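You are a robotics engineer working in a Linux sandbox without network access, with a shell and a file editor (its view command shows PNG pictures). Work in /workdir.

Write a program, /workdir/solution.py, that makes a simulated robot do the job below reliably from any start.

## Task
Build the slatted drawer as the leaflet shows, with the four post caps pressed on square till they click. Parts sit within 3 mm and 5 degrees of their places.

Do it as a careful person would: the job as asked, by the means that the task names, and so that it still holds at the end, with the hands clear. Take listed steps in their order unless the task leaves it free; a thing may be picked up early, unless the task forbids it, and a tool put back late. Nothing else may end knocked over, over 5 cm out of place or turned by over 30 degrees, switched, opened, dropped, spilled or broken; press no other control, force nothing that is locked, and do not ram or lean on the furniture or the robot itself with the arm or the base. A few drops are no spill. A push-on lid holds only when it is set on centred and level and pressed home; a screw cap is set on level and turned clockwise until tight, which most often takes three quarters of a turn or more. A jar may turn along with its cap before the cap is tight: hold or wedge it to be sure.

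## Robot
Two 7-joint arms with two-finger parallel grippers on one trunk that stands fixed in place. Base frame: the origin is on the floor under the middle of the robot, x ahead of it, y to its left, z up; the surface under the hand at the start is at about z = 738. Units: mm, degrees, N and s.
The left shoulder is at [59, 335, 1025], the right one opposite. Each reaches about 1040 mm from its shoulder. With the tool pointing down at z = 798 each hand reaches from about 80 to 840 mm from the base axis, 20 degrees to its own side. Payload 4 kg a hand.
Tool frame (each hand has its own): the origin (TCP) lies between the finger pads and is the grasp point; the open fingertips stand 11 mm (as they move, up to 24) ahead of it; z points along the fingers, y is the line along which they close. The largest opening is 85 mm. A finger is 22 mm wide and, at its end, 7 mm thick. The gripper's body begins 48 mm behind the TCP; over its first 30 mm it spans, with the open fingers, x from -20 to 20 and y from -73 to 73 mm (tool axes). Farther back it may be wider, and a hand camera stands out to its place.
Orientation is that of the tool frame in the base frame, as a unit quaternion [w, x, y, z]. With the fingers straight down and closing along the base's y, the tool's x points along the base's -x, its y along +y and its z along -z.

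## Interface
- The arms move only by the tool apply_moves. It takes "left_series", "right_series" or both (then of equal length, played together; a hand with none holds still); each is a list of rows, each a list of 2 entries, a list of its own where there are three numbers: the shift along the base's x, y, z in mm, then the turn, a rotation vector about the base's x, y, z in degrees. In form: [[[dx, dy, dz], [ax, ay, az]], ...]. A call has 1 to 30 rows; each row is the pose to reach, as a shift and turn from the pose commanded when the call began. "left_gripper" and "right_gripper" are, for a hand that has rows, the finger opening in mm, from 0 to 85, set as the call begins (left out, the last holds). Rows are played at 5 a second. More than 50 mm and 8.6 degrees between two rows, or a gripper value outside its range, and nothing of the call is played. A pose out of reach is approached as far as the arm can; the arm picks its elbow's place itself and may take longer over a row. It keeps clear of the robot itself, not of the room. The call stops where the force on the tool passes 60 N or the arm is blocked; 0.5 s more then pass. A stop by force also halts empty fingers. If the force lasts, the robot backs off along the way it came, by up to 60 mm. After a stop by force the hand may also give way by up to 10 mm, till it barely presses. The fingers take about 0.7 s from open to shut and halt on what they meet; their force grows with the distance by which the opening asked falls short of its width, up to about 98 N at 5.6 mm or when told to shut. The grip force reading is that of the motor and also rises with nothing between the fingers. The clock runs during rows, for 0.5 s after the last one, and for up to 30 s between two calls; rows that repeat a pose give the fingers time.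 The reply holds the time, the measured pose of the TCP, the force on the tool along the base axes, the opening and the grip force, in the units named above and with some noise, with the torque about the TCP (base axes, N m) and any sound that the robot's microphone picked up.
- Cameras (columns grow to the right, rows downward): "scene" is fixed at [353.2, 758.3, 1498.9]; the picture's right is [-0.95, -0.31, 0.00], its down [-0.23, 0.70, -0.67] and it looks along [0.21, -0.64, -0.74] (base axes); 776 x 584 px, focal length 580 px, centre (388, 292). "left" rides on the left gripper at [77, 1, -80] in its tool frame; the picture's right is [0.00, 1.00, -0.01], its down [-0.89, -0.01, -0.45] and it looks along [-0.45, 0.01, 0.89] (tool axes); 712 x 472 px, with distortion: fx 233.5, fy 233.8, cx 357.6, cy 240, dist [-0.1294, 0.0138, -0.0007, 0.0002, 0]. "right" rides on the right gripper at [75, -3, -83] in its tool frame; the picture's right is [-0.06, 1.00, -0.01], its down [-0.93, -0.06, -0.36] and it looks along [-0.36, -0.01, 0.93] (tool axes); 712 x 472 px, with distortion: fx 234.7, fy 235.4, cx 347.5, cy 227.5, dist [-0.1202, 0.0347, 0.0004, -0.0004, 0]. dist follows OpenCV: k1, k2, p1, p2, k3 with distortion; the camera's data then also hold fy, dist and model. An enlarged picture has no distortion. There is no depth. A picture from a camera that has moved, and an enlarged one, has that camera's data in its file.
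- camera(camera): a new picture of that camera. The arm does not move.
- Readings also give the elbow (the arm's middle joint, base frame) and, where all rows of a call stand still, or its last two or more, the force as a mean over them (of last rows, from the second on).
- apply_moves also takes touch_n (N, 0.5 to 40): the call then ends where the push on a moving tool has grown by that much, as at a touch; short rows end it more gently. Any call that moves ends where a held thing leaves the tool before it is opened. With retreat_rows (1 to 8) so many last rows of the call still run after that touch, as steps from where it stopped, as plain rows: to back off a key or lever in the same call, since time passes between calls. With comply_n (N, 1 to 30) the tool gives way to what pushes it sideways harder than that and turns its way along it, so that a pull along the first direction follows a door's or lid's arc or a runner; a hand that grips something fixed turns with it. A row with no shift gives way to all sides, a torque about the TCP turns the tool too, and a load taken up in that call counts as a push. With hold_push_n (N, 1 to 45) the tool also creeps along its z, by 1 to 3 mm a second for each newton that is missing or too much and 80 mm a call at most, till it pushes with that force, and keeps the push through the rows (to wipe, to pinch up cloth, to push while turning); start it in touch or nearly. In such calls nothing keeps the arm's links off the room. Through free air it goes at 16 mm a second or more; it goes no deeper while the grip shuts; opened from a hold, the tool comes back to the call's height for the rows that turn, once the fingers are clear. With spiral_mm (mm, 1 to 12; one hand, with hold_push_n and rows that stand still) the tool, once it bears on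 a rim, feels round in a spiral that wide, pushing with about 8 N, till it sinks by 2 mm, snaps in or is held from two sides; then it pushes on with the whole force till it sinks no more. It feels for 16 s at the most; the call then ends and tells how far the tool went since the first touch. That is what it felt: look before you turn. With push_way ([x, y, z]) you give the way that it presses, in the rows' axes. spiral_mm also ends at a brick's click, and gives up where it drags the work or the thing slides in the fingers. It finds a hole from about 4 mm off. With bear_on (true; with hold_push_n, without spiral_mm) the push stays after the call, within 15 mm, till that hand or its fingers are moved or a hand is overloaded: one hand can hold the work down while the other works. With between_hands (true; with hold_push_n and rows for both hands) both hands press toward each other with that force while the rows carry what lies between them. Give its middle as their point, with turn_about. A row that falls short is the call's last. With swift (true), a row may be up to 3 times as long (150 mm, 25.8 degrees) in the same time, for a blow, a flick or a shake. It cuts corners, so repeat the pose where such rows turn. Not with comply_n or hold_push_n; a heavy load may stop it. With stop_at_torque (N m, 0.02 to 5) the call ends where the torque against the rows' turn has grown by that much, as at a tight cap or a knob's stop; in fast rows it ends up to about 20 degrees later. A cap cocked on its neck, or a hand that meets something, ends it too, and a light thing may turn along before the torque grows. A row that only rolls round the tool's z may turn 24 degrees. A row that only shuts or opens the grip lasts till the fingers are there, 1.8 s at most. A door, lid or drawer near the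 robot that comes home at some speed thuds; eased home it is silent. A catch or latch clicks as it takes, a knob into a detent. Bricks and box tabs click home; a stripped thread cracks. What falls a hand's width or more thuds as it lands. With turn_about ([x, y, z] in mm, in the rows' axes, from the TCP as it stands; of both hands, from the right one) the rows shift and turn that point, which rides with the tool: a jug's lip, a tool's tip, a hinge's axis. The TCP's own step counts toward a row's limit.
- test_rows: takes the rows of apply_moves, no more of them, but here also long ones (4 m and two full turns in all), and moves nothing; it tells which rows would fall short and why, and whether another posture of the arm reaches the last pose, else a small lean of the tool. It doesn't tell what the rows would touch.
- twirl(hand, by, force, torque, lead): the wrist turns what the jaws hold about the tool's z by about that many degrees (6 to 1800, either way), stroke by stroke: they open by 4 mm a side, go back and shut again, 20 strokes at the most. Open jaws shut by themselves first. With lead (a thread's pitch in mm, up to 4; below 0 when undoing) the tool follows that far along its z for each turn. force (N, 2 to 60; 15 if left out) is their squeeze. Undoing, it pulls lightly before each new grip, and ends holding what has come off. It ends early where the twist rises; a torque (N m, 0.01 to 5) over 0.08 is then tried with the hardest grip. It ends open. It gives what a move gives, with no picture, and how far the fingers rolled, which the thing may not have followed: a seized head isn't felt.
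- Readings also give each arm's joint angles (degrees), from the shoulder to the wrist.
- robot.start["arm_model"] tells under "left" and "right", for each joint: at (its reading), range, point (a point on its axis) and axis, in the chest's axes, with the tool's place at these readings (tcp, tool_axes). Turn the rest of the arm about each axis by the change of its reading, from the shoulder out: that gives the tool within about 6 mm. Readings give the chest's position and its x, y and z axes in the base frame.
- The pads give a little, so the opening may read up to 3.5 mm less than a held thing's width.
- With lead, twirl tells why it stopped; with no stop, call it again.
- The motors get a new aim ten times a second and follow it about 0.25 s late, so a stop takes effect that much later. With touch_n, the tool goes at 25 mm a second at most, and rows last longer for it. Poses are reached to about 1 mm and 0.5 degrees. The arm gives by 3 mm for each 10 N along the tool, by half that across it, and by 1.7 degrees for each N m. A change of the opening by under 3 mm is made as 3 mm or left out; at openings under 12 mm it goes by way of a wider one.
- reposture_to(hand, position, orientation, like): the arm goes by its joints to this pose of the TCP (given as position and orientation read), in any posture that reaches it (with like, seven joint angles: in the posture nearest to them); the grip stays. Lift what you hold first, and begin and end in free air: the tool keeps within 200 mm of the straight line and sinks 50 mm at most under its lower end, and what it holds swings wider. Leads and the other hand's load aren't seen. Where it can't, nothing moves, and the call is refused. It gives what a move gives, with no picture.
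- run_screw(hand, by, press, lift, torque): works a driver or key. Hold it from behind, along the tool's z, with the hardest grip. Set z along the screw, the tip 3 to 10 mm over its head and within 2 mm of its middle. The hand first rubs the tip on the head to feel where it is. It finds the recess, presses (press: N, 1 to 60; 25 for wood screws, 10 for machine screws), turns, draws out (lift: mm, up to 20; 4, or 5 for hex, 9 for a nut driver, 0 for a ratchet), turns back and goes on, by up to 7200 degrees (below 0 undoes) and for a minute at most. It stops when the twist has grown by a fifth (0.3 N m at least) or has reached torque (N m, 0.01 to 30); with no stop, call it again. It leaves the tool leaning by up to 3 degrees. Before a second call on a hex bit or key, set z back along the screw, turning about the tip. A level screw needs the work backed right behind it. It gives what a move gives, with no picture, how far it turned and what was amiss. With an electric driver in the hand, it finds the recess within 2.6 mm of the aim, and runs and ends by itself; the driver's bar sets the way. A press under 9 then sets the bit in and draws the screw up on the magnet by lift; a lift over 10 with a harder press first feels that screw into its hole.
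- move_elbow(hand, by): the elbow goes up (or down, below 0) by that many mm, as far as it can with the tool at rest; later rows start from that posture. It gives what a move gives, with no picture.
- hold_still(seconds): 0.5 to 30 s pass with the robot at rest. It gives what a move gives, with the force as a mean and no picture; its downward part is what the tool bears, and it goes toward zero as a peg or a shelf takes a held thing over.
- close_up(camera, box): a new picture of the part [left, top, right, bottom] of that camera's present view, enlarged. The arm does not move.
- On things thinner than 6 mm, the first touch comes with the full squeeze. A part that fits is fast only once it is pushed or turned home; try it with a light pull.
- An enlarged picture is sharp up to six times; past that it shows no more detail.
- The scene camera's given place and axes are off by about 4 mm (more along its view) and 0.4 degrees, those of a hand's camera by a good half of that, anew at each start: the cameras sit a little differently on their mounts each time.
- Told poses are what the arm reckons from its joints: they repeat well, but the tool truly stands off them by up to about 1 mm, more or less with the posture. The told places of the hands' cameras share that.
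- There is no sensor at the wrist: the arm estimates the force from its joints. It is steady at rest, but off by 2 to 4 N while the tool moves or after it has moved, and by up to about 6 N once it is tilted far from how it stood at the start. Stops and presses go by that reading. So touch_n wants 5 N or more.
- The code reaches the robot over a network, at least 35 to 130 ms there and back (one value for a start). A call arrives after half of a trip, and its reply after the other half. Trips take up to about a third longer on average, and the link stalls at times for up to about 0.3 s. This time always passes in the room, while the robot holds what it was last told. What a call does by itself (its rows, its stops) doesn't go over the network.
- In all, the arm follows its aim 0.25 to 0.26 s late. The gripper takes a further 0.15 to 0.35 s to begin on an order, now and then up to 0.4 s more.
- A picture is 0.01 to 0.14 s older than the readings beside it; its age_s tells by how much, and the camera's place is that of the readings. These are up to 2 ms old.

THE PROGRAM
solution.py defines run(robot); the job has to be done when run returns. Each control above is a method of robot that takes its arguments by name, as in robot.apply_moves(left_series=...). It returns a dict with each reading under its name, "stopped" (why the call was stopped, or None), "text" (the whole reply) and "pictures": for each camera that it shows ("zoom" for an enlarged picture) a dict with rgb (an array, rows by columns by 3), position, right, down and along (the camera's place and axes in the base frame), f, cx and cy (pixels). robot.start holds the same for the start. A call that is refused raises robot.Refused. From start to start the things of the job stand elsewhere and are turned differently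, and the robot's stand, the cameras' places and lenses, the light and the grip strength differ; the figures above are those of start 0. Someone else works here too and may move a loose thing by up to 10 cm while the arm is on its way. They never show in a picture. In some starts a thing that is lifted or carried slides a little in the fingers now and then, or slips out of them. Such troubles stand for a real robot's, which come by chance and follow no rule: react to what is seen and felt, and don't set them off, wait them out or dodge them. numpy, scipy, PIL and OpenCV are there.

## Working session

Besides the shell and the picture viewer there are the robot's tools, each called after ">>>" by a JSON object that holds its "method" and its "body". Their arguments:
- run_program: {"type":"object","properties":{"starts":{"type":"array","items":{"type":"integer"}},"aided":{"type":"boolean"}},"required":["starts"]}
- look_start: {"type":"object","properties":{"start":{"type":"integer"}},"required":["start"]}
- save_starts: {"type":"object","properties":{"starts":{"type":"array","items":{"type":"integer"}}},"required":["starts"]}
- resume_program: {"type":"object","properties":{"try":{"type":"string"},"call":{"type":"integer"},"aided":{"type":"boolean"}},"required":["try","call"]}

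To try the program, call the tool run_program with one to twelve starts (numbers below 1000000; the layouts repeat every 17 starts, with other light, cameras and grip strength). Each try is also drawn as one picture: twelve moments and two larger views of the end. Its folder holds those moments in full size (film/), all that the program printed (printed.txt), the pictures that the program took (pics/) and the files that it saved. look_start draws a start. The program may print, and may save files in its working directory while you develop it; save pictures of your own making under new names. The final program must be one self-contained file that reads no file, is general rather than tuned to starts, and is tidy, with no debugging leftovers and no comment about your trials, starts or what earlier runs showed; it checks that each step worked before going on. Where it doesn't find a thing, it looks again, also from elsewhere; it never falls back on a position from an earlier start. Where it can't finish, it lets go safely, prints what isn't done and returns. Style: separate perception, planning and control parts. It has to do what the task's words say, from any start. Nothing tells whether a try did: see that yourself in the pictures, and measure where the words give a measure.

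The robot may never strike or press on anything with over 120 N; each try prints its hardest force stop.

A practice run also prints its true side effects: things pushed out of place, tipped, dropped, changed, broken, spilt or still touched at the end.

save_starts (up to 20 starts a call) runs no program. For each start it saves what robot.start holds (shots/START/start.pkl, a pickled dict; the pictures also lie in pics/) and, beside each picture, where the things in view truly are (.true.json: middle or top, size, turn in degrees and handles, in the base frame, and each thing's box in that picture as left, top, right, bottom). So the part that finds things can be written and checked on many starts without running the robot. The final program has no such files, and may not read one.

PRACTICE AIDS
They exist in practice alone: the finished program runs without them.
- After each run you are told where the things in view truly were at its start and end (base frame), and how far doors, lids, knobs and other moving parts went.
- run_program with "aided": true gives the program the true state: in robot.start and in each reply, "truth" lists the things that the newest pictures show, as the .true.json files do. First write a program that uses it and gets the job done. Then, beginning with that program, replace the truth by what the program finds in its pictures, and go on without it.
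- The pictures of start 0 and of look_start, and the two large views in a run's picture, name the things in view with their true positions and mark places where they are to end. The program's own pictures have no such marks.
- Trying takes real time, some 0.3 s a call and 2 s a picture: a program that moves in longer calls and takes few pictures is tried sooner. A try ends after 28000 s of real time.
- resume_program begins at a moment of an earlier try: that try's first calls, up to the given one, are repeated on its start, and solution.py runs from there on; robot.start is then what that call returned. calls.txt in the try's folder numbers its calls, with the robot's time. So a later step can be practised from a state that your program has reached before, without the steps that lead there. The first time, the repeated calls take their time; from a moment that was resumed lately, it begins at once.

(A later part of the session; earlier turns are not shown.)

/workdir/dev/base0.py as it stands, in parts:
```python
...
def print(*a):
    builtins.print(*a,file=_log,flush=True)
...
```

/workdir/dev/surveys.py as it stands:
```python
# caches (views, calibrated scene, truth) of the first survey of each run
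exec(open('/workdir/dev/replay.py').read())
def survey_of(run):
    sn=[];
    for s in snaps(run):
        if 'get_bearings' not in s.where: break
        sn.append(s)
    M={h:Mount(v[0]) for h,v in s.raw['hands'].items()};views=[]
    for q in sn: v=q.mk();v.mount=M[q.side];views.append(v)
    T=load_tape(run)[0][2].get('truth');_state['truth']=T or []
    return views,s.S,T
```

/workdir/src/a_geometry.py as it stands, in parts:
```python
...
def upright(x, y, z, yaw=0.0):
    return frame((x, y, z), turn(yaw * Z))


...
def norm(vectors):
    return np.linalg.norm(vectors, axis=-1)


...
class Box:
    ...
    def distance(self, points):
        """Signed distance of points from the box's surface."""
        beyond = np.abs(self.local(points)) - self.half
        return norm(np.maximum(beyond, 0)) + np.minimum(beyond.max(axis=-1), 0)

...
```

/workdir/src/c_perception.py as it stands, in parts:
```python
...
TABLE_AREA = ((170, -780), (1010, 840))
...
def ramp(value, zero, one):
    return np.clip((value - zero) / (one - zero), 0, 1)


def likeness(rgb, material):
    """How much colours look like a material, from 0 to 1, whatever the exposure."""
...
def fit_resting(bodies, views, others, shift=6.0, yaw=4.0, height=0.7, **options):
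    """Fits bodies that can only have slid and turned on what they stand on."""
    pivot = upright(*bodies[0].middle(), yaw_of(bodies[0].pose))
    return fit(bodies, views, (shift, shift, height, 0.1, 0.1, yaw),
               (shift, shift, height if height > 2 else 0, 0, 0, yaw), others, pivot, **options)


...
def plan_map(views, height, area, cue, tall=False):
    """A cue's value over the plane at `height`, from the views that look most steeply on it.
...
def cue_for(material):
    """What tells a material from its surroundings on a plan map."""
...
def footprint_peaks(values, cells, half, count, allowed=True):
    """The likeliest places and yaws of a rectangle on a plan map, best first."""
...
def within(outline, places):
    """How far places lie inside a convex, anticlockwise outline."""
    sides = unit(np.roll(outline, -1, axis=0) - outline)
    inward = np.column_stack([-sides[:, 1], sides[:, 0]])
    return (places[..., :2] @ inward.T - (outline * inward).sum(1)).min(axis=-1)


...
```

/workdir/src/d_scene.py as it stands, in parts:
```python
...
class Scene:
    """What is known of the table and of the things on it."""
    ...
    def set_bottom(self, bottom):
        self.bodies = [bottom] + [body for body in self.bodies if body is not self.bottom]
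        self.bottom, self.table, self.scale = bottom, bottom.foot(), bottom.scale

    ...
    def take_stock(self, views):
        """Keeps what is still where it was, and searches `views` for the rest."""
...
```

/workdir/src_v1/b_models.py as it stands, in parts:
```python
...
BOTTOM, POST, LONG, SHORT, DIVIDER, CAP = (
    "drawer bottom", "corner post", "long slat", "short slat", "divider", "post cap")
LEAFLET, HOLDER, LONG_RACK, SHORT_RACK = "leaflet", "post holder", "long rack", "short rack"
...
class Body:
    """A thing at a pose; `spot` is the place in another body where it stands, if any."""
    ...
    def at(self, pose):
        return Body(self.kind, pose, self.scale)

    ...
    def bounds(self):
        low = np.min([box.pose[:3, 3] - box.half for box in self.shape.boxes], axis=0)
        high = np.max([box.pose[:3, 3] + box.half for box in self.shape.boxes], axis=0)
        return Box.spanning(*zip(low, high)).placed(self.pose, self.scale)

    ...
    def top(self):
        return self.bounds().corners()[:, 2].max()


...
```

View /workdir/dev/m.jpg

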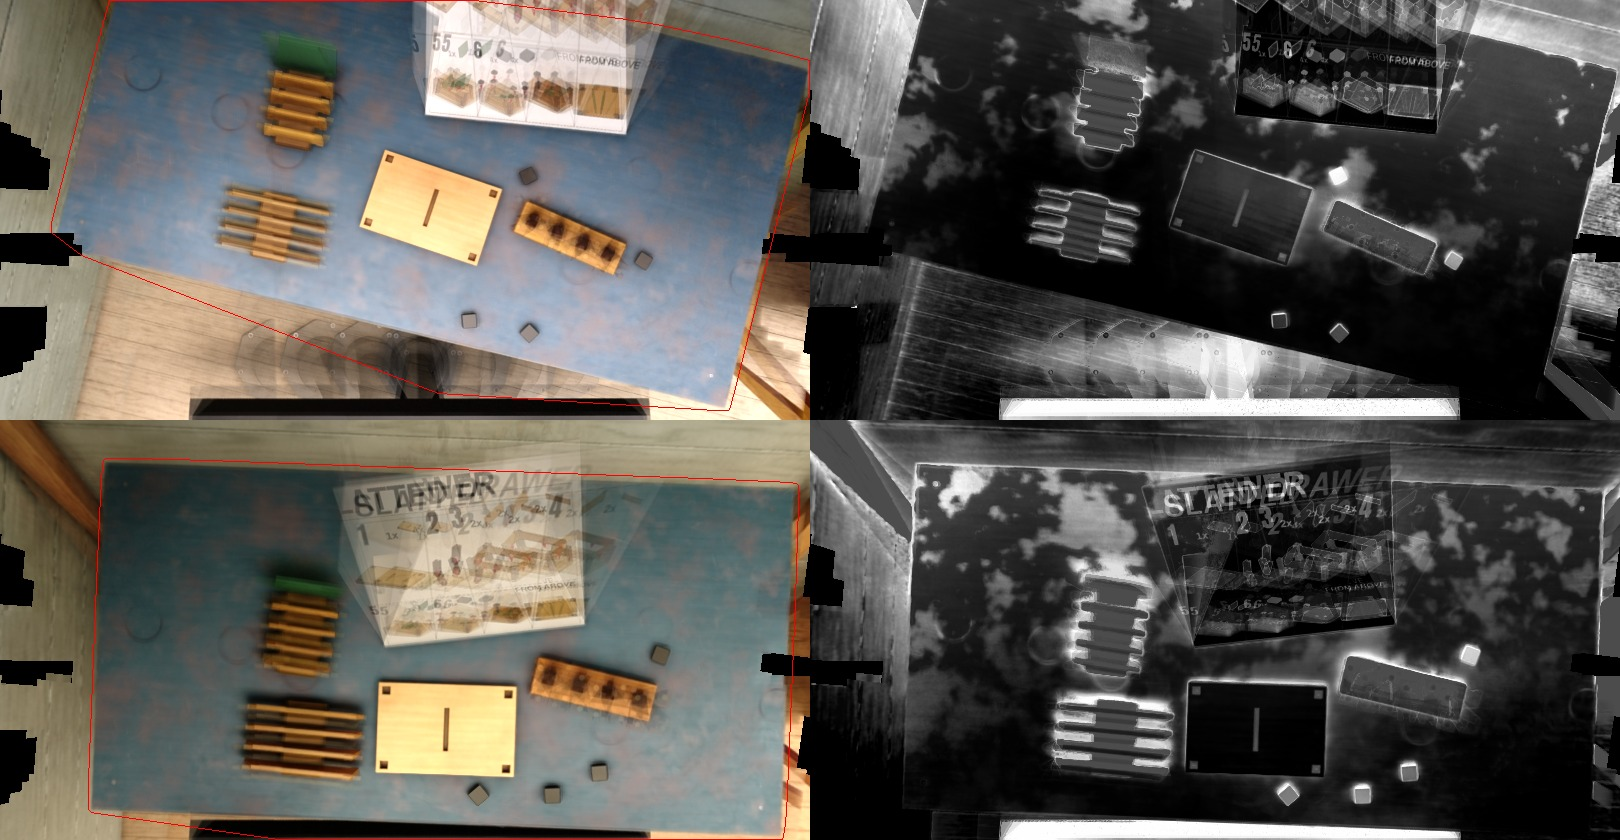

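```bash
cd /workdir && cat > dev/t12.py <<'E'
exec(open('/workdir/dev/surveys.py').read())
from multiprocessing import Pool
def tc(view):
    some = view.rgb[::6, ::6].reshape(-1, 3)
    table = some[(likeness(some, "table") > 0.9) & (some[:, 2] > 40)]
    return np.median(table if len(table) > 50 else some, axis=0)
def rel(rgb,view): return np.log((rgb+5)/(tc(view)+5))
def lim(rgb):
    log = np.log(rgb + 5);red, yellow = log[..., 0] - log[..., 1], log[..., 1] - log[..., 2]
    return ramp(red, 0.42, 0.28) * ramp(yellow, 0.5, 0.33)
C={'old':cue_for('black'),
 'a':lambda r,v:(0.5*ramp(rel(r,v)[...,2],0.8,-1)+0.5*ramp(rel(r,v)@(1,0,-1),0.0,0.6))*lim(r),
 'b':lambda r,v:(0.5*ramp(rel(r,v)[...,2],0.8,-1)+0.5*ramp(rel(r,v)@(1,0,-1),0.0,0.6)),
 'c':lambda r,v:ramp(rel(r,v)[...,2],1,-1),
 'd':lambda r,v:ramp(rel(r,v)@(0.5,0,-1.5),-1,1.3),
 'e':lambda r,v:ramp(rel(r,v)@(0.5,0,-1.5),-1,1.3)*(0.5+0.5*lim(r)),
}
def one(run):
    views,S0,T=survey_of(run)
    S=Scene();S.set_bottom(S0.bottom);S.bodies+=[b for b in S0.bodies if b.kind==LEAFLET];S.take_stock(views)
    known=[b for b in S.bodies if b.kind!=CAP];model=Body(CAP,upright(0,0,S.table),S.scale);out=[];seen=[]
    for k,cue in C.items():
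        v,c=plan_map(views,model.top(),TABLE_AREA,cue);al=within(S.outline,c)>0
        for o in known: al&=o.bounds().distance(c-2*Z)>3
        r=[]
        for i,(p,y) in enumerate(footprint_peaks(v,c,model.bounds().half[:2],25,al)):
            m=[s for q,s in seen if norm(q-p)<6]
            if not m:
                m=[fit_resting([model.at(upright(*p[:2],0,y)@model.pose)],views,known,6,25).support];seen.append((p,m[0]))
            if m[0]>.82: r.append(i)
            if len(r)==4: break
        out.append('%s:%s'%(k,r[-1] if len(r)==4 else 'X'))
    return run,*out
with Pool(2) as P:
    for l in P.imap(one,[r[5:] for p in sys.argv[1:] for r in sorted(glob.glob('runs/'+p))]): print(*l)
E
time OMP_NUM_THREADS=1 python3 dev/t12.py '011*' '010*' 009_start12
```

```text
 57    0.0   track drawer bottom 0.93 0.93 [-0.0 0.0 -0.0 | 0.0 -0.0 0.0] [0.1 0.1 0.1] 
 58    0.0   track drawer bottom 0.95 0.95 [-0.0 0.0 -0.0 | 0.0 -0.0 0.0] [0.1 0.1 0.1] 
 57    0.0 find corner post [ 518. -154.  841.] 10 0.85 0.84 [0.2 0.2]
 58    0.0 find corner post [ 678. -172.  843.] 50 0.88 0.88 [0.2 0.2]
 57    0.0 find corner post [ 518. -154.  841.] 100 0.95 0.95 [0.2 0.2]
 57    0.0 find corner post [ 518. -154.  841.] 190 0.85 0.84 [0.2 0.2]
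 58    0.0 find corner post [ 678. -172.  843.] 140 0.93 0.9 [0.2 0.2]
 57    0.0 find corner post [ 518. -154.  841.] 280 0.76 0.75 [0.2 0.2]
 58    0.0 find corner post [ 678. -172.  843.] 230 0.9 0.87 [0.2 0.2]
 57    0.0 find corner post [490.   8. 841.] 10 0.93 0.92 [0.2 0.2]
 58    0.0 find corner post [ 678. -172.  843.] 320 0.84 0.84 [0.2 0.2]
 57    0.0 find corner post [490.   8. 841.] 100 0.88 0.84 [0.2 0.2]
 58    0.0 find corner post [ 574. -298.  843.] 50 0.78 0.77 [0.2 0.2]
 57    0.0 find corner post [490.   8. 841.] 190 0.76 0.74 [0.2 0.2]
 58    0.0 find corner post [ 574. -298.  843.] 140 0.71 0.7 [0.2 0.2]
 58    0.0 find corner post [ 574. -298.  843.] 230 0.85 0.81 [0.2 0.2]
 57    0.0 find corner post [490.   8. 841.] 280 0.84 0.84 [0.2 0.2]
 58    0.0 find corner post [ 574. -298.  843.] 320 0.92 0.91 [0.2 0.2]
 57    0.0 find corner post [320. 190. 841.] 0 0.25 0.24 [0.4 0.2]
 58    0.0 find corner post [ 644. -216.  843.] 50 0.93 0.9 [0.2 0.2]
 57    0.0 find corner post [320. 190. 841.] 90 0.28 0.25 [0.2 0.4]
 58    0.0 find corner post [ 644. -216.  843.] 140 0.86 0.82 [0.2 0.2]
 57    0.0 find corner post [320. 190. 841.] 180 0.28 0.26 [0.4 0.2]
 58    0.0 find corner post [ 644. -216.  843.] 230 0.78 0.73 [0.2 0.2]
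 58    0.0 find corner post [ 644. -216.  843.] 320 0.85 0.8 [0.2 0.2]
 57    0.0 find corner post [320. 190. 841.] 270 0.26 0.24 [0.2 0.4]
 57    0.0 find corner post [498. -44. 841.] 20 0.7 0.69 [0.2 0.2]
 58    0.0 find corner post [ 608. -258.  843.] 50 0.79 0.79 [0.2 0.2]
 57    0.0 find corner post [498. -44. 841.] 110 0.83 0.83 [0.2 0.2]
 58    0.0 find corner post [ 608. -258.  843.] 140 0.74 0.71 [0.2 0.2]
 58    0.0 find corner post [ 608. -258.  843.] 230 0.88 0.84 [0.2 0.2]
 57    0.0 find corner post [498. -44. 841.] 200 0.95 0.93 [0.2 0.2]
 57    0.0 find corner post [498. -44. 841.] 290 0.81 0.78 [0.2 0.2]
 58    0.0 find corner post [ 608. -258.  843.] 320 0.94 0.94 [0.2 0.2]
 57    0.0 find corner post [ 508. -100.  841.] 10 0.92 0.92 [0.2 0.2]
 57    0.0 find corner post [ 508. -100.  841.] 100 0.82 0.8 [0.2 0.2]
 57    0.0 find corner post [ 508. -100.  841.] 190 0.74 0.74 [0.2 0.2]
 57    0.0 find corner post [ 508. -100.  841.] 280 0.84 0.82 [0.2 0.2]
 58    0.0 find long slat [432. 406. 789.] 74 0.86 0.86 [0.3 0.2]
 58    0.0 find long slat [464. 398. 789.] 74 0.86 0.86 [0.3 0.2]
 58    0.0 find long slat [494. 388. 789.] 74 0.89 0.88 [0.3 0.2]
 58    0.0 find long slat [526. 380. 789.] 74 0.88 0.88 [0.3 0.2]
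 57    0.0 find long slat [382. 418. 787.] 104 0.9 0.9 [0.3 0.2]
 57    0.0 find long slat [414. 422. 787.] 104 0.86 0.86 [0.3 0.2]
 57    0.0 find long slat [444. 432. 787.] 104 0.92 0.92 [0.2 0.1]
 57    0.0 find long slat [476. 438. 787.] 104 0.9 0.88 [0.2 0.1]
 58    0.0 find short slat [724. 304. 789.] 70 0.81 0.8 [0.2 0.2]
 58    0.0 find short slat [754. 294. 789.] 70 0.85 0.83 [0.2 0.2]
 58    0.0 find short slat [694. 316. 789.] 70 0.87 0.86 [0.2 0.2]
 58    0.0 find short slat [784. 282. 789.] 70 0.85 0.83 [0.2 0.2]
 57    0.0 find short slat [598. 426. 787.] 95 0.89 0.89 [0.2 0.2]
 57    0.0 find short slat [630. 430. 787.] 95 0.88 0.87 [0.2 0.2]
 57    0.0 find short slat [660. 434. 787.] 95 0.87 0.87 [0.2 0.2]
 57    0.0 find short slat [692. 436. 787.] 95 0.88 0.88 [0.2 0.3]
 58    0.0 find divider [816. 274. 836.] 72 0.89 0.86 [0.2 0.3]
 58    0.0 fixture post holder 4 1.84 [-29.  -0.  18.] [87.  0. 18.] [29.  0. 18.] [-87.  -0.  18.]
 57    0.0 find divider [724. 426. 834.] 96 0.9 0.87 [0.2 0.3]
 57    0.0 fixture post holder 4 1.86 [-88.  -0.  19.] [29.  0. 18.] [87. -0. 19.] [-30.  -0.  18.]
 58    0.0 fixture long rack 4 1.67 [ -0. -15.  13.] [ -0. -50.  12.] [-0. 19. 12.] [-0. 53. 12.]
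 57    0.0 fixture long rack 4 1.73 [ -0. -17.  12.] [ -0. -51.  12.] [ 0. 52. 12.] [-0. 18. 12.]
 58    0.0 fixture short rack 5 1.71 [-0. 68. 13.] [-0. -0. 13.] [ -0. -34.  13.] [-0. 34. 13.] [ -0. -68.  28.]
 58    0.0 find post cap [ 352. -242.  752.] 0 0.96 0.94 [0.2 0.2]
 58    0.0 find post cap [ 424. -316.  752.] 60 0.97 0.96 [0.2 0.2]
 57    0.0 fixture short rack 5 1.81 [ 0. 68. 12.] [-0. 34. 12.] [ -0. -34.  12.] [-0. -0. 12.] [-15. -68.  27.]
 58    0.0 find post cap [ 330. -102.  752.] 10 0.97 0.96 [0.2 0.2]
 58    0.0 find post cap [ 564. -156.  752.] 80 0.96 0.93 [0.2 0.2]
 58    0.0 stock 
   drawer bottom err(-0.2 0.4 -0.4, 0.1 tilt 0) 
   leaflet at(908 -46 850, -6) 
   corner post err(0.3 0.0 -0.9, 0.1 tilt 0) 
   corner post err(0.6 0.4 -0.7, 0.5 tilt 0) 
   corner post err(0.4 0.3 -0.9, 0.4 tilt 0) 
   corner post err(0.1 -0.3 -0.9, 0.1 tilt 0) 
   long slat err(0.1 -0.4 0.5, -0.0 tilt 0) 
   long slat err(0.2 -0.4 0.2, -0.0 tilt 0) 
   long slat err(-0.1 0.6 0.3, 0.1 tilt 0) 
   long slat err(-0.1 0.5 -0.1, 0.1 tilt 0) 
   short slat err(0.3 -0.3 0.7, -0.3 tilt 0) 
   short slat err(-0.0 0.4 0.6, -0.2 tilt 0) 
   short slat err(0.5 -0.2 0.5, -0.2 tilt 0) 
   short slat err(-0.3 0.0 0.6, -0.3 tilt 0) 
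   divider err(-0.4 0.4 0.4, -0.4 tilt 0) 
   post holder at(628 -237 747, 50) 
   long rack at(480 393 752, 74) 
   short rack at(755 295 752, 71) 
   post cap err(-0.2 0.9 0.1, 0.5 tilt 0) 
   post cap err(0.5 0.8 -0.2, 0.5 tilt 0) 
   post cap at(422 -317 745, 55) 
   post cap at(350 -242 745, -3)
 57    0.0 find post cap [ 608. -162.  751.] 20 0.97 0.95 [0.2 0.2]
 57    0.0 find post cap [426. 184. 751.] 80 0.92 0.86 [0.1 0.2]
 57    0.0 find post cap [398.  70. 751.] 80 0.97 0.96 [0.2 0.2]
 57    0.0 find post cap [934. 756. 751.] 10 0.32 0.28 [1.2 1. ]
 57    0.0 find post cap [ 388. -100.  751.] 60 0.99 0.98 [0.2 0.2]
 57    0.0 stock 
   drawer bottom err(-0.4 0.5 -0.6, -0.2 tilt 0) 
   leaflet at(885 53 848, 0) 
   corner post err(0.3 -0.8 -0.4, 0.4 tilt 0) 
   corner post err(-0.2 -0.2 -1.0, 0.6 tilt 0) 
   corner post err(0.1 -0.4 0.0, -0.2 tilt 0) 
   corner post err(-0.0 -0.8 -0.8, 1.0 tilt 0) 
   long slat err(-0.3 -0.5 0.4, 0.1 tilt 0) 
   long slat err(0.6 0.2 0.3, 0.2 tilt 0) 
   long slat err(-0.3 0.1 0.4, 0.2 tilt 0) 
   long slat err(-0.5 -0.3 0.4, 0.2 tilt 0) 
   short slat err(-0.0 -0.5 0.4, -0.1 tilt 0) 
   short slat err(-0.4 -0.3 0.5, -0.0 tilt 0) 
   short slat err(-0.1 0.2 0.7, 0.0 tilt 0) 
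   short slat err(0.4 0.0 0.4, -0.0 tilt 0) 
   divider err(-0.4 -0.3 0.0, 0.2 tilt 0) 
   post holder at(503 -73 746, 101) 
   long rack at(430 427 751, 104) 
   short rack at(661 433 751, 96) 
   post cap at(385 -102 744, 63) 
   post cap err(-0.6 -0.4 0.0, 0.1 tilt 0) 
   post cap at(396 71 744, 78) 
   post cap err(0.2 -0.1 0.2, -0.2 tilt 0)
 58    0.0   track drawer bottom 0.95 0.94 [0.0 0.0 -0.0 | 0.0 -0.0 0.0] [0.1 0.1 0.1] 
 58    0.0 find corner post [ 638. -200.  841.] 70 0.76 0.76 [0.2 0.2]
 58    0.0 find corner post [ 638. -200.  841.] 160 0.75 0.72 [0.2 0.2]
 58    0.0 find corner post [ 638. -200.  841.] 250 0.89 0.87 [0.2 0.2]
 58    0.0 find corner post [ 638. -200.  841.] 340 0.91 0.89 [0.2 0.2]
 58    0.0 find corner post [ 594. -356.  841.] 70 0.71 0.7 [0.2 0.2]
 58    0.0   track drawer bottom 0.93 0.91 [-0.0 -0.0 -0.0 | 0.0 0.0 -0.0] [0.1 0.1 0.1] 
 58    0.0 find corner post [ 594. -356.  841.] 160 0.78 0.77 [0.2 0.2]
 58    0.0 find corner post [ 594. -356.  841.] 250 0.94 0.94 [0.2 0.2]
 58    0.0 find corner post [ 594. -356.  841.] 340 0.84 0.84 [0.2 0.2]
 58    0.0 find corner post [ 610. -306.  841.] 70 0.83 0.82 [0.2 0.2]
 58    0.0 find corner post [ 610. -306.  841.] 160 0.93 0.93 [0.2 0.2]
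 58    0.0 find corner post [ 610. -306.  841.] 250 0.88 0.87 [0.2 0.2]
 58    0.0 find corner post [ 610. -306.  841.] 340 0.76 0.76 [0.2 0.2]
 58    0.0 find corner post [ 566. -226.  854.] 70 0.79 0.78 [0.2 0.2]
 58    0.0 find corner post [ 624. -254.  841.] 80 0.76 0.75 [0.2 0.2]
 58    0.0 find corner post [ 566. -226.  854.] 160 0.72 0.71 [0.2 0.2]
 58    0.0 find corner post [ 624. -254.  841.] 170 0.73 0.72 [0.2 0.2]
 58    0.0 find corner post [ 566. -226.  854.] 250 0.9 0.88 [0.2 0.2]
 58    0.0 find corner post [ 624. -254.  841.] 260 0.87 0.86 [0.2 0.2]
 58    0.0 find corner post [ 566. -226.  854.] 340 0.95 0.94 [0.2 0.2]
 58    0.0 find corner post [ 624. -254.  841.] 350 0.91 0.9 [0.2 0.2]
 58    0.0 find corner post [ 502. -376.  854.] 60 0.86 0.85 [0.2 0.2]
 58    0.0 find corner post [ 502. -376.  854.] 150 0.96 0.95 [0.2 0.2]
 58    0.0 find corner post [ 502. -376.  854.] 240 0.87 0.85 [0.2 0.2]
 58    0.0 find corner post [ 502. -376.  854.] 330 0.77 0.77 [0.2 0.2]
 58    0.0 find corner post [ 522. -326.  854.] 70 0.82 0.82 [0.2 0.2]
 58    0.0 find corner post [ 522. -326.  854.] 160 0.75 0.74 [0.2 0.2]
 58    0.0 find corner post [ 522. -326.  854.] 250 0.86 0.85 [0.2 0.2]
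 58    0.0 find corner post [ 522. -326.  854.] 340 0.94 0.92 [0.2 0.2]
 58    0.0 find corner post [ 544. -276.  854.] 80 0.83 0.83 [0.2 0.2]
 58    0.0 find corner post [ 544. -276.  854.] 170 0.95 0.94 [0.2 0.2]
 58    0.0 find corner post [ 544. -276.  854.] 260 0.89 0.88 [0.2 0.2]
 58    0.0 find corner post [ 544. -276.  854.] 350 0.77 0.77 [0.2 0.2]
 58    0.0 find long slat [382. 342. 787.] 82 0.82 0.8 [0.2 0.2]
 58    0.0 find long slat [414. 338. 787.] 82 0.87 0.86 [0.2 0.2]
 58    0.0 find long slat [476. 328. 787.] 82 0.92 0.92 [0.2 0.2]
 58    0.0 find long slat [444. 332. 787.] 82 0.9 0.9 [0.2 0.2]
 58    0.0 find long slat [602. 280. 799.] 78 0.91 0.89 [0.2 0.1]
 58    0.0 find long slat [570. 286. 799.] 78 0.87 0.86 [0.2 0.1]
 58    0.0 find long slat [508. 300. 799.] 78 0.87 0.87 [0.2 0.2]
 58    0.0 find short slat [632. 338. 787.] 98 0.79 0.77 [0.2 0.2]
 58    0.0 find long slat [538. 292. 799.] 78 0.94 0.9 [0.2 0.1]
 58    0.0 find short slat [600. 334. 787.] 98 0.87 0.87 [0.2 0.2]
 58    0.0 find short slat [662. 342. 787.] 98 0.82 0.8 [0.2 0.2]
 58    0.0 find short slat [694. 346. 787.] 98 0.87 0.85 [0.2 0.3]
 58    0.0 find short slat [762. 244. 799.] 80 0.87 0.87 [0.2 0.3]
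 58    0.0 find short slat [826. 232. 799.] 80 0.82 0.81 [0.2 0.3]
 58    0.0 find short slat [794. 238. 799.] 80 0.93 0.91 [0.2 0.3]
 58    0.0 find short slat [730. 250. 799.] 80 0.87 0.87 [0.2 0.2]
 58    0.0 find divider [728. 350. 834.] 96 0.9 0.89 [0.2 0.3]
 58    0.0 fixture post holder 4 1.91 [-88.   0.  19.] [-29.   0.  19.] [87.  0. 19.] [29.  0. 18.]
 58    0.0 fixture long rack 4 1.78 [ -0. -51.  12.] [ -0. -16.  12.] [ 0. 18. 12.] [ 0. 52. 12.]
 58    0.0 find divider [856. 224. 847.] 79 0.83 0.77 [0.3 0.4]
 58    0.0 fixture short rack 5 1.73 [-0. 68. 12.] [ -0. -34.  12.] [-0.  0. 12.] [-0. 34. 12.] [ -0. -69.  27.]
 58    0.0 fixture post holder 4 1.86 [-88.  -0.  19.] [87. -0. 19.] [29.  0. 19.] [-29.  -0.  19.]
 58    0.0 fixture long rack 4 1.87 [-0. 17. 12.] [ -0. -51.  12.] [-0. 51. 12.] [ -0. -17.  12.]
 58    0.0 find post cap [744. -36. 750.] 70 0.94 0.9 [0.1 0.2]
 58    0.0 find post cap [ 812. -218.  750.] 80 0.97 0.97 [0.2 0.4]
 58    0.0 find post cap [ 736. -438.  750.] 80 0.98 0.98 [0.2 0.4]
 58    0.0 fixture short rack 5 1.79 [ 0.  0. 13.] [ 0. 68. 13.] [ 0. 34. 12.] [ -0. -34.  13.] [  0. -68.  27.]
 58    0.0 find post cap [698. 760. 750.] 70 0.76 0.73 [1.3 0.7]
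 58    0.0 find post cap [436.  76. 750.] 40 0.93 0.87 [0.2 0.2]
 58    0.0 stock 
   drawer bottom err(-0.2 -0.1 -0.5, 0.4 tilt 0) 
   leaflet at(949 59 841, 6) 
   corner post err(0.5 0.4 -0.3, 0.8 tilt 0) 
   corner post err(-0.2 0.2 -0.1, 0.1 tilt 0) 
   corner post err(0.6 0.2 -0.0, -0.0 tilt 0) 
   corner post err(0.2 0.4 -0.4, 0.3 tilt 0) 
   long slat err(-0.2 0.1 -0.0, 0.1 tilt 0) 
   long slat err(-1.0 0.6 -0.2, 0.1 tilt 0) 
   long slat err(-0.9 0.2 -0.4, 0.1 tilt 0) 
   long slat err(-0.1 0.5 -0.4, 0.1 tilt 0) 
   short slat err(-0.1 0.4 0.0, -0.2 tilt 0) 
   short slat err(-0.2 0.7 0.2, -0.2 tilt 0) 
   short slat err(-0.9 -0.1 0.0, -0.1 tilt 0) 
   short slat err(-0.4 0.3 0.1, -0.2 tilt 0) 
   divider err(-0.2 0.7 0.3, -0.1 tilt 0) 
   post holder at(618 -279 746, 75) 
   long rack at(430 336 750, 82) 
   short rack at(663 343 750, 97) 
   post cap err(0.2 1.1 -0.3, -0.2 tilt 0) 
   post cap at(815 -217 744, 80) 
   post cap err(0.4 0.0 0.1, 0.3 tilt 0) 
   post cap at(746 -37 744, 65)
 58    0.0 find post cap [ 658. -216.  762.] 20 0.97 0.96 [0.2 0.2]
 58    0.0 find post cap [ 490. -448.  762.] 60 0.98 0.97 [0.3 0.2]
 58    0.0 find post cap [1006.   90.  762.] 70 0.24 0.21 [0.7 0.9]
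 58    0.0 find post cap [760. -74. 762.] 70 0.34 0.25 [0.2 0.4]
 58    0.0 find post cap [ 776. -666.  762.] 20 0.22 0.17 [1.  1.1]
 58    0.0 find post cap [ 346. -220.  762.] 40 0.99 0.98 [0.3 0.2]
 58    0.0 find post cap [ 812. -776.  762.] 30 0.44 0.34 [0.6 1.3]
 58    0.0 find post cap [ 490. -696.  762.] 80 0.64 0.6 [0.7 0.5]
 58    0.0 find post cap [ 750. -188.  762.] 10 0.32 0.27 [0.3 0.3]
 58    0.0 find post cap [ 658. -738.  762.] 70 0.66 0.62 [0.8 0.7]
 58    0.0 find post cap [880.  -4. 762.] 30 0.3 0.3 [0.6 0.4]
 58    0.0 find post cap [ 556. -712.  762.] 0 0.64 0.63 [0.5 0.7]
 58    0.0 find post cap [322.  -8. 762.] 80 0.53 0.37 [0.3 0.3]
 58    0.0 find post cap [ 198. -446.  762.] 10 0.52 0.48 [0.5 0.3]
 58    0.0 find post cap [ 952. -498.  762.] 80 0.5 0.32 [0.5 0.9]
 58    0.0 find post cap [ 200. -422.  762.] 20 0.5 0.46 [0.5 0.3]
 58    0.0 find post cap [312. -50. 762.] 70 0.54 0.44 [0.3 0.3]
 58    0.0 find post cap [ 836. -454.  762.] 0 0.24 0.22 [0.9 0.6]
 58    0.0 stock 
   drawer bottom err(0.0 0.2 -0.6, 0.5 tilt 0) 
   leaflet at(886 -227 853, -6) 
   corner post err(0.4 0.1 -0.5, 0.1 tilt 0) 
   corner post err(0.3 -0.0 -0.4, -0.8 tilt 0) 
   corner post err(0.1 0.4 -0.3, 0.3 tilt 0) 
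   corner post err(0.5 -0.1 -0.6, 0.3 tilt 0) 
   long slat err(-0.3 0.1 0.2, -0.3 tilt 0) 
   long slat err(-0.2 0.1 0.3, 0.5 tilt 0) 
   long slat err(0.2 -0.4 -0.0, 0.5 tilt 0) 
   long slat err(0.3 -0.4 0.1, 0.4 tilt 0) 
   short slat err(-0.4 -0.3 0.4, -0.3 tilt 0) 
   short slat err(-0.5 0.5 0.4, -0.3 tilt 0) 
   short slat err(-0.6 0.2 0.1, -0.4 tilt 0) 
   short slat err(-1.1 0.1 0.8, -0.2 tilt 0) 
< truncated lines 237-477 >
... at(525 -126 739, -86) 
   long rack at(403 471 744, 74) 
   short rack at(622 470 744, 86) 
   post cap err(0.6 -0.9 0.8, 0.6 tilt 0) 
   post cap at(454 -224 738, 28) 
   post cap at(682 -138 737, 59) 
   post cap err(1.2 1.0 0.1, -0.4 tilt 0)
 58    0.0   track drawer bottom 0.95 0.94 [-0.0 0.0 0.0 | 0.0 0.0 -0.0] [0.1 0.1 0.1] 
 59    0.0   track drawer bottom 0.94 0.94 [0.0 -0.0 -0.0 | -0.0 -0.0 -0.0] [0.1 0.1 0.1] 
 58    0.0 find corner post [ 404. -386.  854.] 50 0.67 0.66 [0.3 0.2]
 58    0.0 find corner post [ 404. -386.  854.] 140 0.82 0.82 [0.2 0.3]
 58    0.0 find corner post [ 404. -386.  854.] 230 0.86 0.86 [0.3 0.2]
 58    0.0 find corner post [ 404. -386.  854.] 320 0.7 0.7 [0.2 0.3]
 59    0.0 find corner post [ 536. -266.  848.] 70 0.75 0.72 [0.2 0.2]
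 58    0.0 find corner post [ 490. -248.  854.] 60 0.82 0.81 [0.2 0.1]
 59    0.0 find corner post [ 536. -266.  848.] 160 0.85 0.84 [0.2 0.2]
 59    0.0 find corner post [ 536. -266.  848.] 250 0.91 0.9 [0.2 0.2]
 58    0.0 find corner post [ 490. -248.  854.] 150 0.76 0.75 [0.1 0.2]
 59    0.0 find corner post [ 536. -266.  848.] 340 0.81 0.78 [0.2 0.2]
 59    0.0 find corner post [ 546. -212.  848.] 80 0.74 0.74 [0.2 0.2]
 58    0.0 find corner post [ 490. -248.  854.] 240 0.85 0.84 [0.2 0.1]
 59    0.0 find corner post [ 546. -212.  848.] 170 0.82 0.82 [0.2 0.2]
 59    0.0 find corner post [ 546. -212.  848.] 260 0.9 0.89 [0.2 0.2]
 58    0.0 find corner post [ 490. -248.  854.] 330 0.89 0.89 [0.1 0.2]
 59    0.0 find corner post [ 546. -212.  848.] 350 0.81 0.81 [0.2 0.2]
 58    0.0 find corner post [ 462. -292.  854.] 60 0.71 0.71 [0.2 0.2]
 59    0.0 find corner post [ 568. -106.  848.] 80 0.84 0.8 [0.2 0.2]
 58    0.0 find corner post [ 462. -292.  854.] 150 0.82 0.82 [0.2 0.2]
 59    0.0 find corner post [ 568. -106.  848.] 170 0.77 0.75 [0.2 0.2]
 58    0.0 find corner post [ 462. -292.  854.] 240 0.88 0.86 [0.2 0.2]
 59    0.0 find corner post [ 568. -106.  848.] 260 0.88 0.86 [0.2 0.2]
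 58    0.0 find corner post [ 462. -292.  854.] 330 0.77 0.76 [0.2 0.2]
 59    0.0 find corner post [ 568. -106.  848.] 350 0.94 0.91 [0.2 0.2]
 58    0.0 find corner post [ 432. -338.  854.] 70 0.72 0.7 [0.2 0.2]
 59    0.0 find corner post [ 556. -162.  848.] 0 0.83 0.82 [0.2 0.2]
 58    0.0 find corner post [ 432. -338.  854.] 160 0.84 0.81 [0.2 0.2]
 59    0.0 find corner post [ 556. -162.  848.] 90 0.73 0.72 [0.2 0.2]
 58    0.0 find corner post [ 432. -338.  854.] 250 0.87 0.85 [0.2 0.2]
 59    0.0 find corner post [ 556. -162.  848.] 180 0.82 0.82 [0.2 0.2]
 58    0.0 find corner post [ 432. -338.  854.] 340 0.75 0.72 [0.2 0.2]
 59    0.0 find corner post [ 556. -162.  848.] 270 0.94 0.94 [0.2 0.2]
 58    0.0 find long slat [374. 206. 799.] 78 0.8 0.8 [0.2 0.2]
 59    0.0 find long slat [542. 350. 794.] 68 0.87 0.87 [0.2 0.1]
 58    0.0 find long slat [406. 200. 799.] 78 0.8 0.79 [0.2 0.2]
 59    0.0 find long slat [572. 338. 794.] 68 0.8 0.79 [0.2 0.1]
 58    0.0 find long slat [438. 194. 799.] 78 0.8 0.8 [0.2 0.1]
 59    0.0 find long slat [512. 360. 794.] 68 0.77 0.76 [0.2 0.2]
 58    0.0 find long slat [476. 210. 799.] 78 0.92 0.91 [0.2 0.1]
 59    0.0 find long slat [482. 372. 794.] 68 0.83 0.82 [0.2 0.2]
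 58    0.0 find short slat [622. 234. 799.] 106 0.81 0.81 [0.2 0.2]
 59    0.0 find short slat [704. 330. 794.] 115 0.8 0.78 [0.2 0.2]
 59    0.0 find short slat [674. 318. 794.] 115 0.89 0.87 [0.2 0.2]
 58    0.0 find short slat [652. 244. 799.] 106 0.86 0.84 [0.2 0.2]
 59    0.0 find short slat [732. 344. 794.] 115 0.82 0.79 [0.2 0.3]
 58    0.0 find short slat [590. 226. 799.] 106 0.81 0.8 [0.2 0.1]
 59    0.0 find short slat [762. 356. 794.] 115 0.82 0.77 [0.2 0.3]
 58    0.0 find short slat [684. 252. 799.] 106 0.88 0.88 [0.2 0.2]
 59    0.0 find divider [790. 370. 841.] 113 0.88 0.83 [0.2 0.3]
 58    0.0 find divider [716. 262. 847.] 104 0.86 0.84 [0.2 0.2]
 59    0.0 fixture post holder 4 1.84 [29. -0. 19.] [87. -0. 19.] [-87.  -0.  19.] [-29.  -0.  19.]
 58    0.0 fixture post holder 4 1.9 [-87.   0.  18.] [-29.   0.  18.] [30.  0. 19.] [88.  0. 18.]
 59    0.0 fixture long rack 4 1.74 [ -0. -17.  12.] [-0. 51. 12.] [ -0. -51.  12.] [-0. 17. 12.]
 59    0.0 fixture short rack 5 1.71 [ 0. 68. 12.] [-0. -0. 12.] [ -0. -34.  12.] [-0. 34. 12.] [ -0. -68.  27.]
 58    0.0 fixture long rack 4 1.75 [ 23. -52.  13.] [-0. 17. 14.] [ -0. -17.  13.] [ 0. 51. 13.]
 58    0.0 fixture short rack 5 1.7 [ -0. -34.  12.] [-0. -0. 12.] [-0. 34. 12.] [-0. 68. 12.] [ -0. -68.  27.]
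 59    0.0 find post cap [ 406. -380.  758.] 50 0.99 0.99 [0.3 0.2]
 59    0.0 find post cap [330. -92. 758.] 80 0.95 0.92 [0.2 0.3]
 59    0.0 find post cap [ 370. -326.  758.] 0 0.98 0.97 [0.3 0.2]
 59    0.0 find post cap [ 412. -118.  758.] 30 0.97 0.96 [0.2 0.2]
 59    0.0 stock 
   drawer bottom err(-0.5 -0.3 -0.6, 0.3 tilt 0) 
   leaflet at(876 -37 857, -22) 
   corner post err(-0.4 -0.8 0.3, -0.4 tilt 0) 
   corner post err(0.2 -0.4 0.2, -1.0 tilt 0) 
   corner post err(-0.7 -0.7 0.3, -0.0 tilt 0) 
   corner post err(-0.1 -0.3 0.3, -0.0 tilt 0) 
   long slat err(-0.4 -0.7 -0.1, 0.4 tilt 0) 
   long slat err(-1.0 -1.0 -0.5, 0.4 tilt 0) 
   long slat err(-0.9 -0.4 -0.1, 0.5 tilt 0) 
   long slat err(-0.4 -0.8 -0.0, 0.5 tilt 0) 
   short slat err(-0.8 -0.4 -0.1, 0.2 tilt 0) 
   short slat err(-0.7 -0.2 -0.1, 0.1 tilt 0) 
   short slat err(-0.5 -0.0 0.0, 0.1 tilt 0) 
   short slat err(-0.6 -0.2 -0.2, 0.0 tilt 0) 
   divider err(-0.5 -0.8 0.3, 0.1 tilt 0) 
   post holder at(552 -187 753, 79) 
   long rack at(527 354 758, 68) 
   short rack at(733 344 758, 114) 
   post cap at(403 -381 752, 49) 
   post cap err(-0.1 -0.4 0.4, -0.3 tilt 0) 
   post cap at(367 -326 752, 1) 
   post cap err(-0.3 -0.2 0.5, -0.2 tilt 0)
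 58    0.0 find post cap [ 696. -422.  762.] 40 0.94 0.93 [0.3 0.4]
 58    0.0 find post cap [ 334. -240.  762.] 20 0.97 0.97 [0.3 0.2]
 58    0.0 find post cap [322. -76. 762.] 10 0.95 0.91 [0.3 0.2]
 58    0.0 find post cap [ 308. -436.  762.] 70 0.96 0.94 [0.4 0.3]
 58    0.0 stock 
   drawer bottom err(-0.0 -0.3 -0.3, -0.2 tilt 0) 
   leaflet at(856 -171 857, -12) 
   corner post err(0.1 0.4 -0.7, 0.2 tilt 0) 
   corner post err(-0.3 0.2 -0.9, -0.4 tilt 0) 
   corner post err(0.2 -0.1 -0.9, -0.8 tilt 0) 
   corner post err(-0.5 -0.4 -1.2, -0.7 tilt 0) 
   long slat err(0.2 -0.1 0.1, -0.2 tilt 0) 
   long slat err(0.1 -0.3 1.3, -0.1 tilt 0) 
   long slat err(-0.2 -0.0 0.0, -0.1 tilt 0) 
   long slat err(0.2 -0.3 0.2, -0.1 tilt 0) 
   short slat err(-0.4 0.5 -0.4, 0.1 tilt 0) 
   short slat err(0.1 -0.1 -0.4, 0.3 tilt 0) 
   short slat err(-0.3 0.2 -0.4, 0.3 tilt 0) 
   short slat err(0.2 -0.3 -0.2, 0.2 tilt 0) 
   divider err(0.1 0.2 -0.5, 0.3 tilt 0) 
   post holder at(446 -316 757, -122) 
   long rack at(423 198 762, 78) 
   short rack at(653 244 762, 105) 
   post cap at(331 -239 755, 22) 
   post cap err(-0.0 0.1 -0.3, 0.2 tilt 0) 
   post cap err(1.4 -0.2 -0.6, 0.0 tilt 0) 
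   post cap at(697 -423 754, 36)
 57    0.0   track drawer bottom 0.95 0.94 [-0.0 -0.0 -0.0 | 0.0 0.0 0.0] [0.1 0.1 0.1] 
 57    0.0 find corner post [ 590. -216.  843.] 40 0.86 0.86 [0.2 0.2]
 57    0.0 find corner post [ 590. -216.  843.] 130 0.92 0.91 [0.2 0.2]
 57    0.0 find corner post [ 590. -216.  843.] 220 0.86 0.85 [0.2 0.2]
 57    0.0 find corner post [ 590. -216.  843.] 310 0.79 0.78 [0.2 0.2]
 57    0.0 find corner post [478. -84. 843.] 40 0.91 0.9 [0.2 0.2]
 57    0.0 find corner post [478. -84. 843.] 130 0.88 0.88 [0.2 0.2]
 59    0.0   track drawer bottom 0.94 0.94 [-0.0 0.0 -0.0 | 0.0 0.0 -0.0] [0.1 0.1 0.1] 
 57    0.0 find corner post [478. -84. 843.] 220 0.83 0.83 [0.2 0.2]
 57    0.0 find corner post [478. -84. 843.] 310 0.88 0.87 [0.2 0.2]
 57    0.0 find corner post [ 554. -172.  843.] 40 0.92 0.92 [0.2 0.2]
 57    0.0 find corner post [ 554. -172.  843.] 130 0.85 0.84 [0.2 0.2]
 57    0.0 find corner post [ 554. -172.  843.] 220 0.79 0.77 [0.2 0.2]
 57    0.0 find corner post [ 554. -172.  843.] 310 0.86 0.84 [0.2 0.2]
 59    0.0 find corner post [ 702. -350.  844.] 40 0.81 0.78 [0.2 0.3]
 57    0.0 find corner post [ 516. -126.  843.] 50 0.84 0.81 [0.2 0.2]
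 59    0.0 find corner post [ 702. -350.  844.] 130 0.83 0.79 [0.3 0.2]
 57    0.0 find corner post [ 516. -126.  843.] 140 0.92 0.88 [0.2 0.2]
 59    0.0 find corner post [ 702. -350.  844.] 220 0.81 0.79 [0.2 0.3]
 59    0.0 find corner post [ 702. -350.  844.] 310 0.77 0.77 [0.3 0.2]
 57    0.0 find corner post [ 516. -126.  843.] 230 0.84 0.82 [0.2 0.2]
 59    0.0 find corner post [ 634. -260.  844.] 30 0.87 0.87 [0.2 0.2]
 57    0.0 find corner post [ 516. -126.  843.] 320 0.76 0.75 [0.2 0.2]
 59    0.0 find corner post [ 634. -260.  844.] 120 0.77 0.71 [0.3 0.2]
 59    0.0 find corner post [ 634. -260.  844.] 210 0.7 0.62 [0.2 0.3]
 59    0.0 find corner post [ 634. -260.  844.] 300 0.81 0.78 [0.3 0.2]
 59    0.0 find corner post [ 602. -212.  844.] 40 0.84 0.82 [0.2 0.2]
 59    0.0 find corner post [ 602. -212.  844.] 130 0.92 0.88 [0.2 0.2]
 59    0.0 find corner post [ 602. -212.  844.] 220 0.87 0.84 [0.2 0.2]
 59    0.0 find corner post [ 602. -212.  844.] 310 0.77 0.77 [0.2 0.2]
 59    0.0 find corner post [ 668. -304.  844.] 30 0.87 0.86 [0.2 0.3]
 59    0.0 find corner post [ 668. -304.  844.] 120 0.9 0.9 [0.3 0.2]
 59    0.0 find corner post [ 668. -304.  844.] 210 0.88 0.87 [0.2 0.3]
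 59    0.0 find corner post [ 668. -304.  844.] 300 0.83 0.8 [0.3 0.2]
 57    0.0 find long slat [340. 354. 785.] 66 0.8 0.8 [0.2 0.2]
 57    0.0 find long slat [372. 342. 785.] 66 0.87 0.86 [0.2 0.2]
 57    0.0 find long slat [402. 326. 785.] 66 0.87 0.87 [0.2 0.2]
 57    0.0 find long slat [308. 368. 785.] 66 0.9 0.85 [0.2 0.2]
 59    0.0 find long slat [442. 434. 788.] 82 0.89 0.87 [0.3 0.2]
 59    0.0 find long slat [474. 428. 788.] 82 0.95 0.88 [0.3 0.2]
 59    0.0 find long slat [508. 426. 788.] 82 0.93 0.93 [0.3 0.2]
 59    0.0 find long slat [410. 440. 788.] 82 0.82 0.82 [0.3 0.2]
 57    0.0 find short slat [514. 356. 785.] 69 0.85 0.84 [0.2 0.1]
 57    0.0 find short slat [546. 344. 785.] 69 0.84 0.83 [0.2 0.1]
 57    0.0 find short slat [578. 332. 785.] 69 0.83 0.82 [0.2 0.1]
 57    0.0 find short slat [610. 318. 785.] 69 0.83 0.82 [0.2 0.1]
 59    0.0 find short slat [644. 394. 788.] 79 0.9 0.89 [0.3 0.2]
 59    0.0 find short slat [612. 402. 788.] 79 0.83 0.82 [0.3 0.2]
 59    0.0 find short slat [676. 386. 788.] 75 0.82 0.81 [0.3 0.2]
 59    0.0 find short slat [708. 378. 788.] 79 0.83 0.81 [0.2 0.3]
 57    0.0 find divider [640. 304. 835.] 68 0.82 0.82 [0.2 0.2]
 57    0.0 fixture post holder 4 1.91 [-30.  -0.  19.] [29. -0. 19.] [87.  0. 18.] [-88.   0.  19.]
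 59    0.0 find divider [740. 372. 836.] 77 0.89 0.88 [0.2 0.2]
 57    0.0 fixture long rack 4 1.73 [ 0. 52. 12.] [ -1. -51.  12.] [ -0. -17.  12.] [-0. 18. 12.]
 59    0.0 fixture post holder 4 1.88 [-87.   0.  19.] [29.  0. 18.] [-29.   0.  19.] [88.  0. 18.]
 59    0.0 fixture long rack 4 1.92 [ -0. -16.  12.] [ -0. -51.  12.] [-0. 18. 12.] [ 0. 52. 12.]
 57    0.0 fixture short rack 5 1.72 [-0. 68. 12.] [-0. 34. 12.] [ -0. -34.  12.] [-0.  0. 12.] [  0. -68.  27.]
 59    0.0 fixture short rack 5 1.89 [ 0. 34. 12.] [  0. -34.  12.] [ 0. 68. 12.] [ 0. -0. 12.] [  1. -69.  27.]
 57    0.0 find post cap [ 730. -298.  745.] 30 0.97 0.96 [0.3 0.2]
 57    0.0 find post cap [ 532. -408.  745.] 20 0.93 0.88 [0.3 0.3]
 57    0.0 find post cap [ 314. -216.  745.] 0 0.99 0.99 [0.3 0.2]
 57    0.0 find post cap [770. 792. 745.] 0 0.47 0.43 [0.9 1. ]
 57    0.0 find post cap [ 408. -114.  745.] 70 0.96 0.93 [0.2 0.1]
 57    0.0 stock 
   drawer bottom err(-1.0 0.4 0.1, 0.1 tilt 0) 
   leaflet at(854 24 837, 11) 
   corner post err(-0.6 0.2 0.3, -0.2 tilt 0) 
   corner post err(-0.6 0.1 0.6, -0.5 tilt 0) 
   corner post err(-0.3 -0.2 0.1, 0.4 tilt 0) 
   corner post err(0.2 0.2 0.2, 0.4 tilt 0) 
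   long slat err(0.3 -0.0 0.1, 0.5 tilt 0) 
   long slat err(-0.4 -1.1 0.4, 0.4 tilt 0) 
   long slat err(-1.1 -0.1 0.3, 0.4 tilt 0) 
   long slat err(-0.6 -0.1 0.1, 0.5 tilt 0) 
   short slat err(-1.1 -0.0 0.2, -0.1 tilt 0) 
   short slat err(-1.2 -0.1 0.4, -0.1 tilt 0) 
   short slat err(-0.6 -0.0 0.2, 0.0 tilt 0) 
   short slat err(-0.6 -0.1 0.5, 0.0 tilt 0) 
   divider err(-0.6 0.6 0.4, -0.1 tilt 0) 
   post holder at(534 -149 740, 130) 
   long rack at(356 347 745, 66) 
   short rack at(578 330 745, 68) 
   post cap err(-0.6 0.5 0.6, 0.2 tilt 0) 
   post cap err(-0.5 0.8 0.5, 0.1 tilt 0) 
   post cap at(733 -298 738, 29) 
   post cap at(531 -408 739, 20)
 59    0.0 find post cap [678. -18. 750.] 80 0.96 0.96 [0.1 0.2]
 59    0.0 find post cap [ 496. -442.  750.] 80 0.88 0.78 [0.3 0.2]
 59    0.0 find post cap [ 442. -238.  750.] 60 0.94 0.89 [0.2 0.2]
 59    0.0 find post cap [366. -24. 750.] 10 0.99 0.98 [0.3 0.2]
 59    0.0 stock 
   drawer bottom err(0.4 -0.4 -1.0, 0.2 tilt 0) 
   leaflet at(941 43 851, -2) 
   corner post err(-0.3 -0.1 -0.8, 0.2 tilt 0) 
   corner post err(0.2 -0.2 -1.0, 0.1 tilt 0) 
   corner post err(-0.0 -0.6 -0.9, -0.6 tilt 0) 
   corner post err(-0.5 0.4 -1.1, 0.2 tilt 0) 
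   long slat err(-0.6 -0.1 -0.9, 0.4 tilt 0) 
   long slat err(-0.7 -0.2 -1.0, 0.4 tilt 0) 
   long slat err(-0.5 -0.1 -0.8, 0.5 tilt 0) 
   long slat err(-0.0 -0.1 -1.1, 0.5 tilt 0) 
   short slat err(0.0 -0.4 -1.0, 0.3 tilt 0) 
   short slat err(-0.7 -0.1 -0.8, 0.3 tilt 0) 
   short slat err(-0.4 -0.1 -0.9, 0.4 tilt 0) 
   short slat err(-0.7 0.3 -1.0, 0.4 tilt 0) 
   divider err(-0.2 -0.1 -0.6, 0.3 tilt 0) 
   post holder at(653 -282 745, -54) 
   long rack at(459 431 750, 81) 
   short rack at(676 386 750, 77) 
   post cap at(362 -26 744, 11) 
   post cap err(0.4 0.3 -0.8, 0.5 tilt 0) 
   post cap err(0.5 -0.2 -0.1, 0.5 tilt 0) 
   post cap at(494 -442 744, 79)
 59    0.0   track drawer bottom 0.95 0.93 [0.0 -0.0 -0.0 | 0.0 -0.0 0.0] [0.1 0.1 0.1] 
 59    0.0 find corner post [ 502. -354.  848.] 0 0.83 0.83 [0.2 0.2]
011_start0 old:3 a:5 b:3 c:4 d:3 e:3
011_start1 old:4 a:3 b:3 c:8 d:4 e:3
011_start10 old:4 a:6 b:4 c:6 d:4 e:4
011_start13 old:24 a:6 b:13 c:X d:24 e:10
011_start2 old:3 a:3 b:3 c:4 d:3 e:3
011_start3 old:3 a:4 b:3 c:3 d:3 e:3
011_start4 old:X a:8 b:9 c:X d:X e:X
011_start5 old:3 a:3 b:5 c:4 d:3 e:3
011_start6 old:3 a:4 b:7 c:6 d:6 e:3
011_start7 old:3 a:3 b:3 c:3 d:3 e:3
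011_start8 old:4 a:9 b:10 c:X d:18 e:19
011_start9 old:3 a:3 b:3 c:4 d:4 e:4multiprocessing.pool.RemoteTraceback: 
"""
Traceback (most recent call last):
  File "/workdir/dev/t12.py", line 19, in one
    views,S0,T=survey_of(run)
               ~~~~~~~~~^^^^^
  File "<string>", line 8, in survey_of
UnboundLocalError: cannot access local variable 's' where it is not associated with a value
"""

The above exception was the direct cause of the following exception:

Traceback (most recent call last):
  File "/workdir/dev/t12.py", line 35, in <module>
    for l in P.imap(one,[r[5:] for p in sys.argv[1:] for r in sorted(glob.glob('runs/'+p))]): print(*l)
             ~~~~~~^^^^^^^^^^^^^^^^^^^^^^^^^^^^^^^^^^^^^^^^^^^^^^^^^^^^^^^^^^^^^^^^^^^^^^^^^
UnboundLocalError: cannot access local variable 's' where it is not associated with a value

real	2m15.615s
user	4m18.812s
sys	0m9.111s
```

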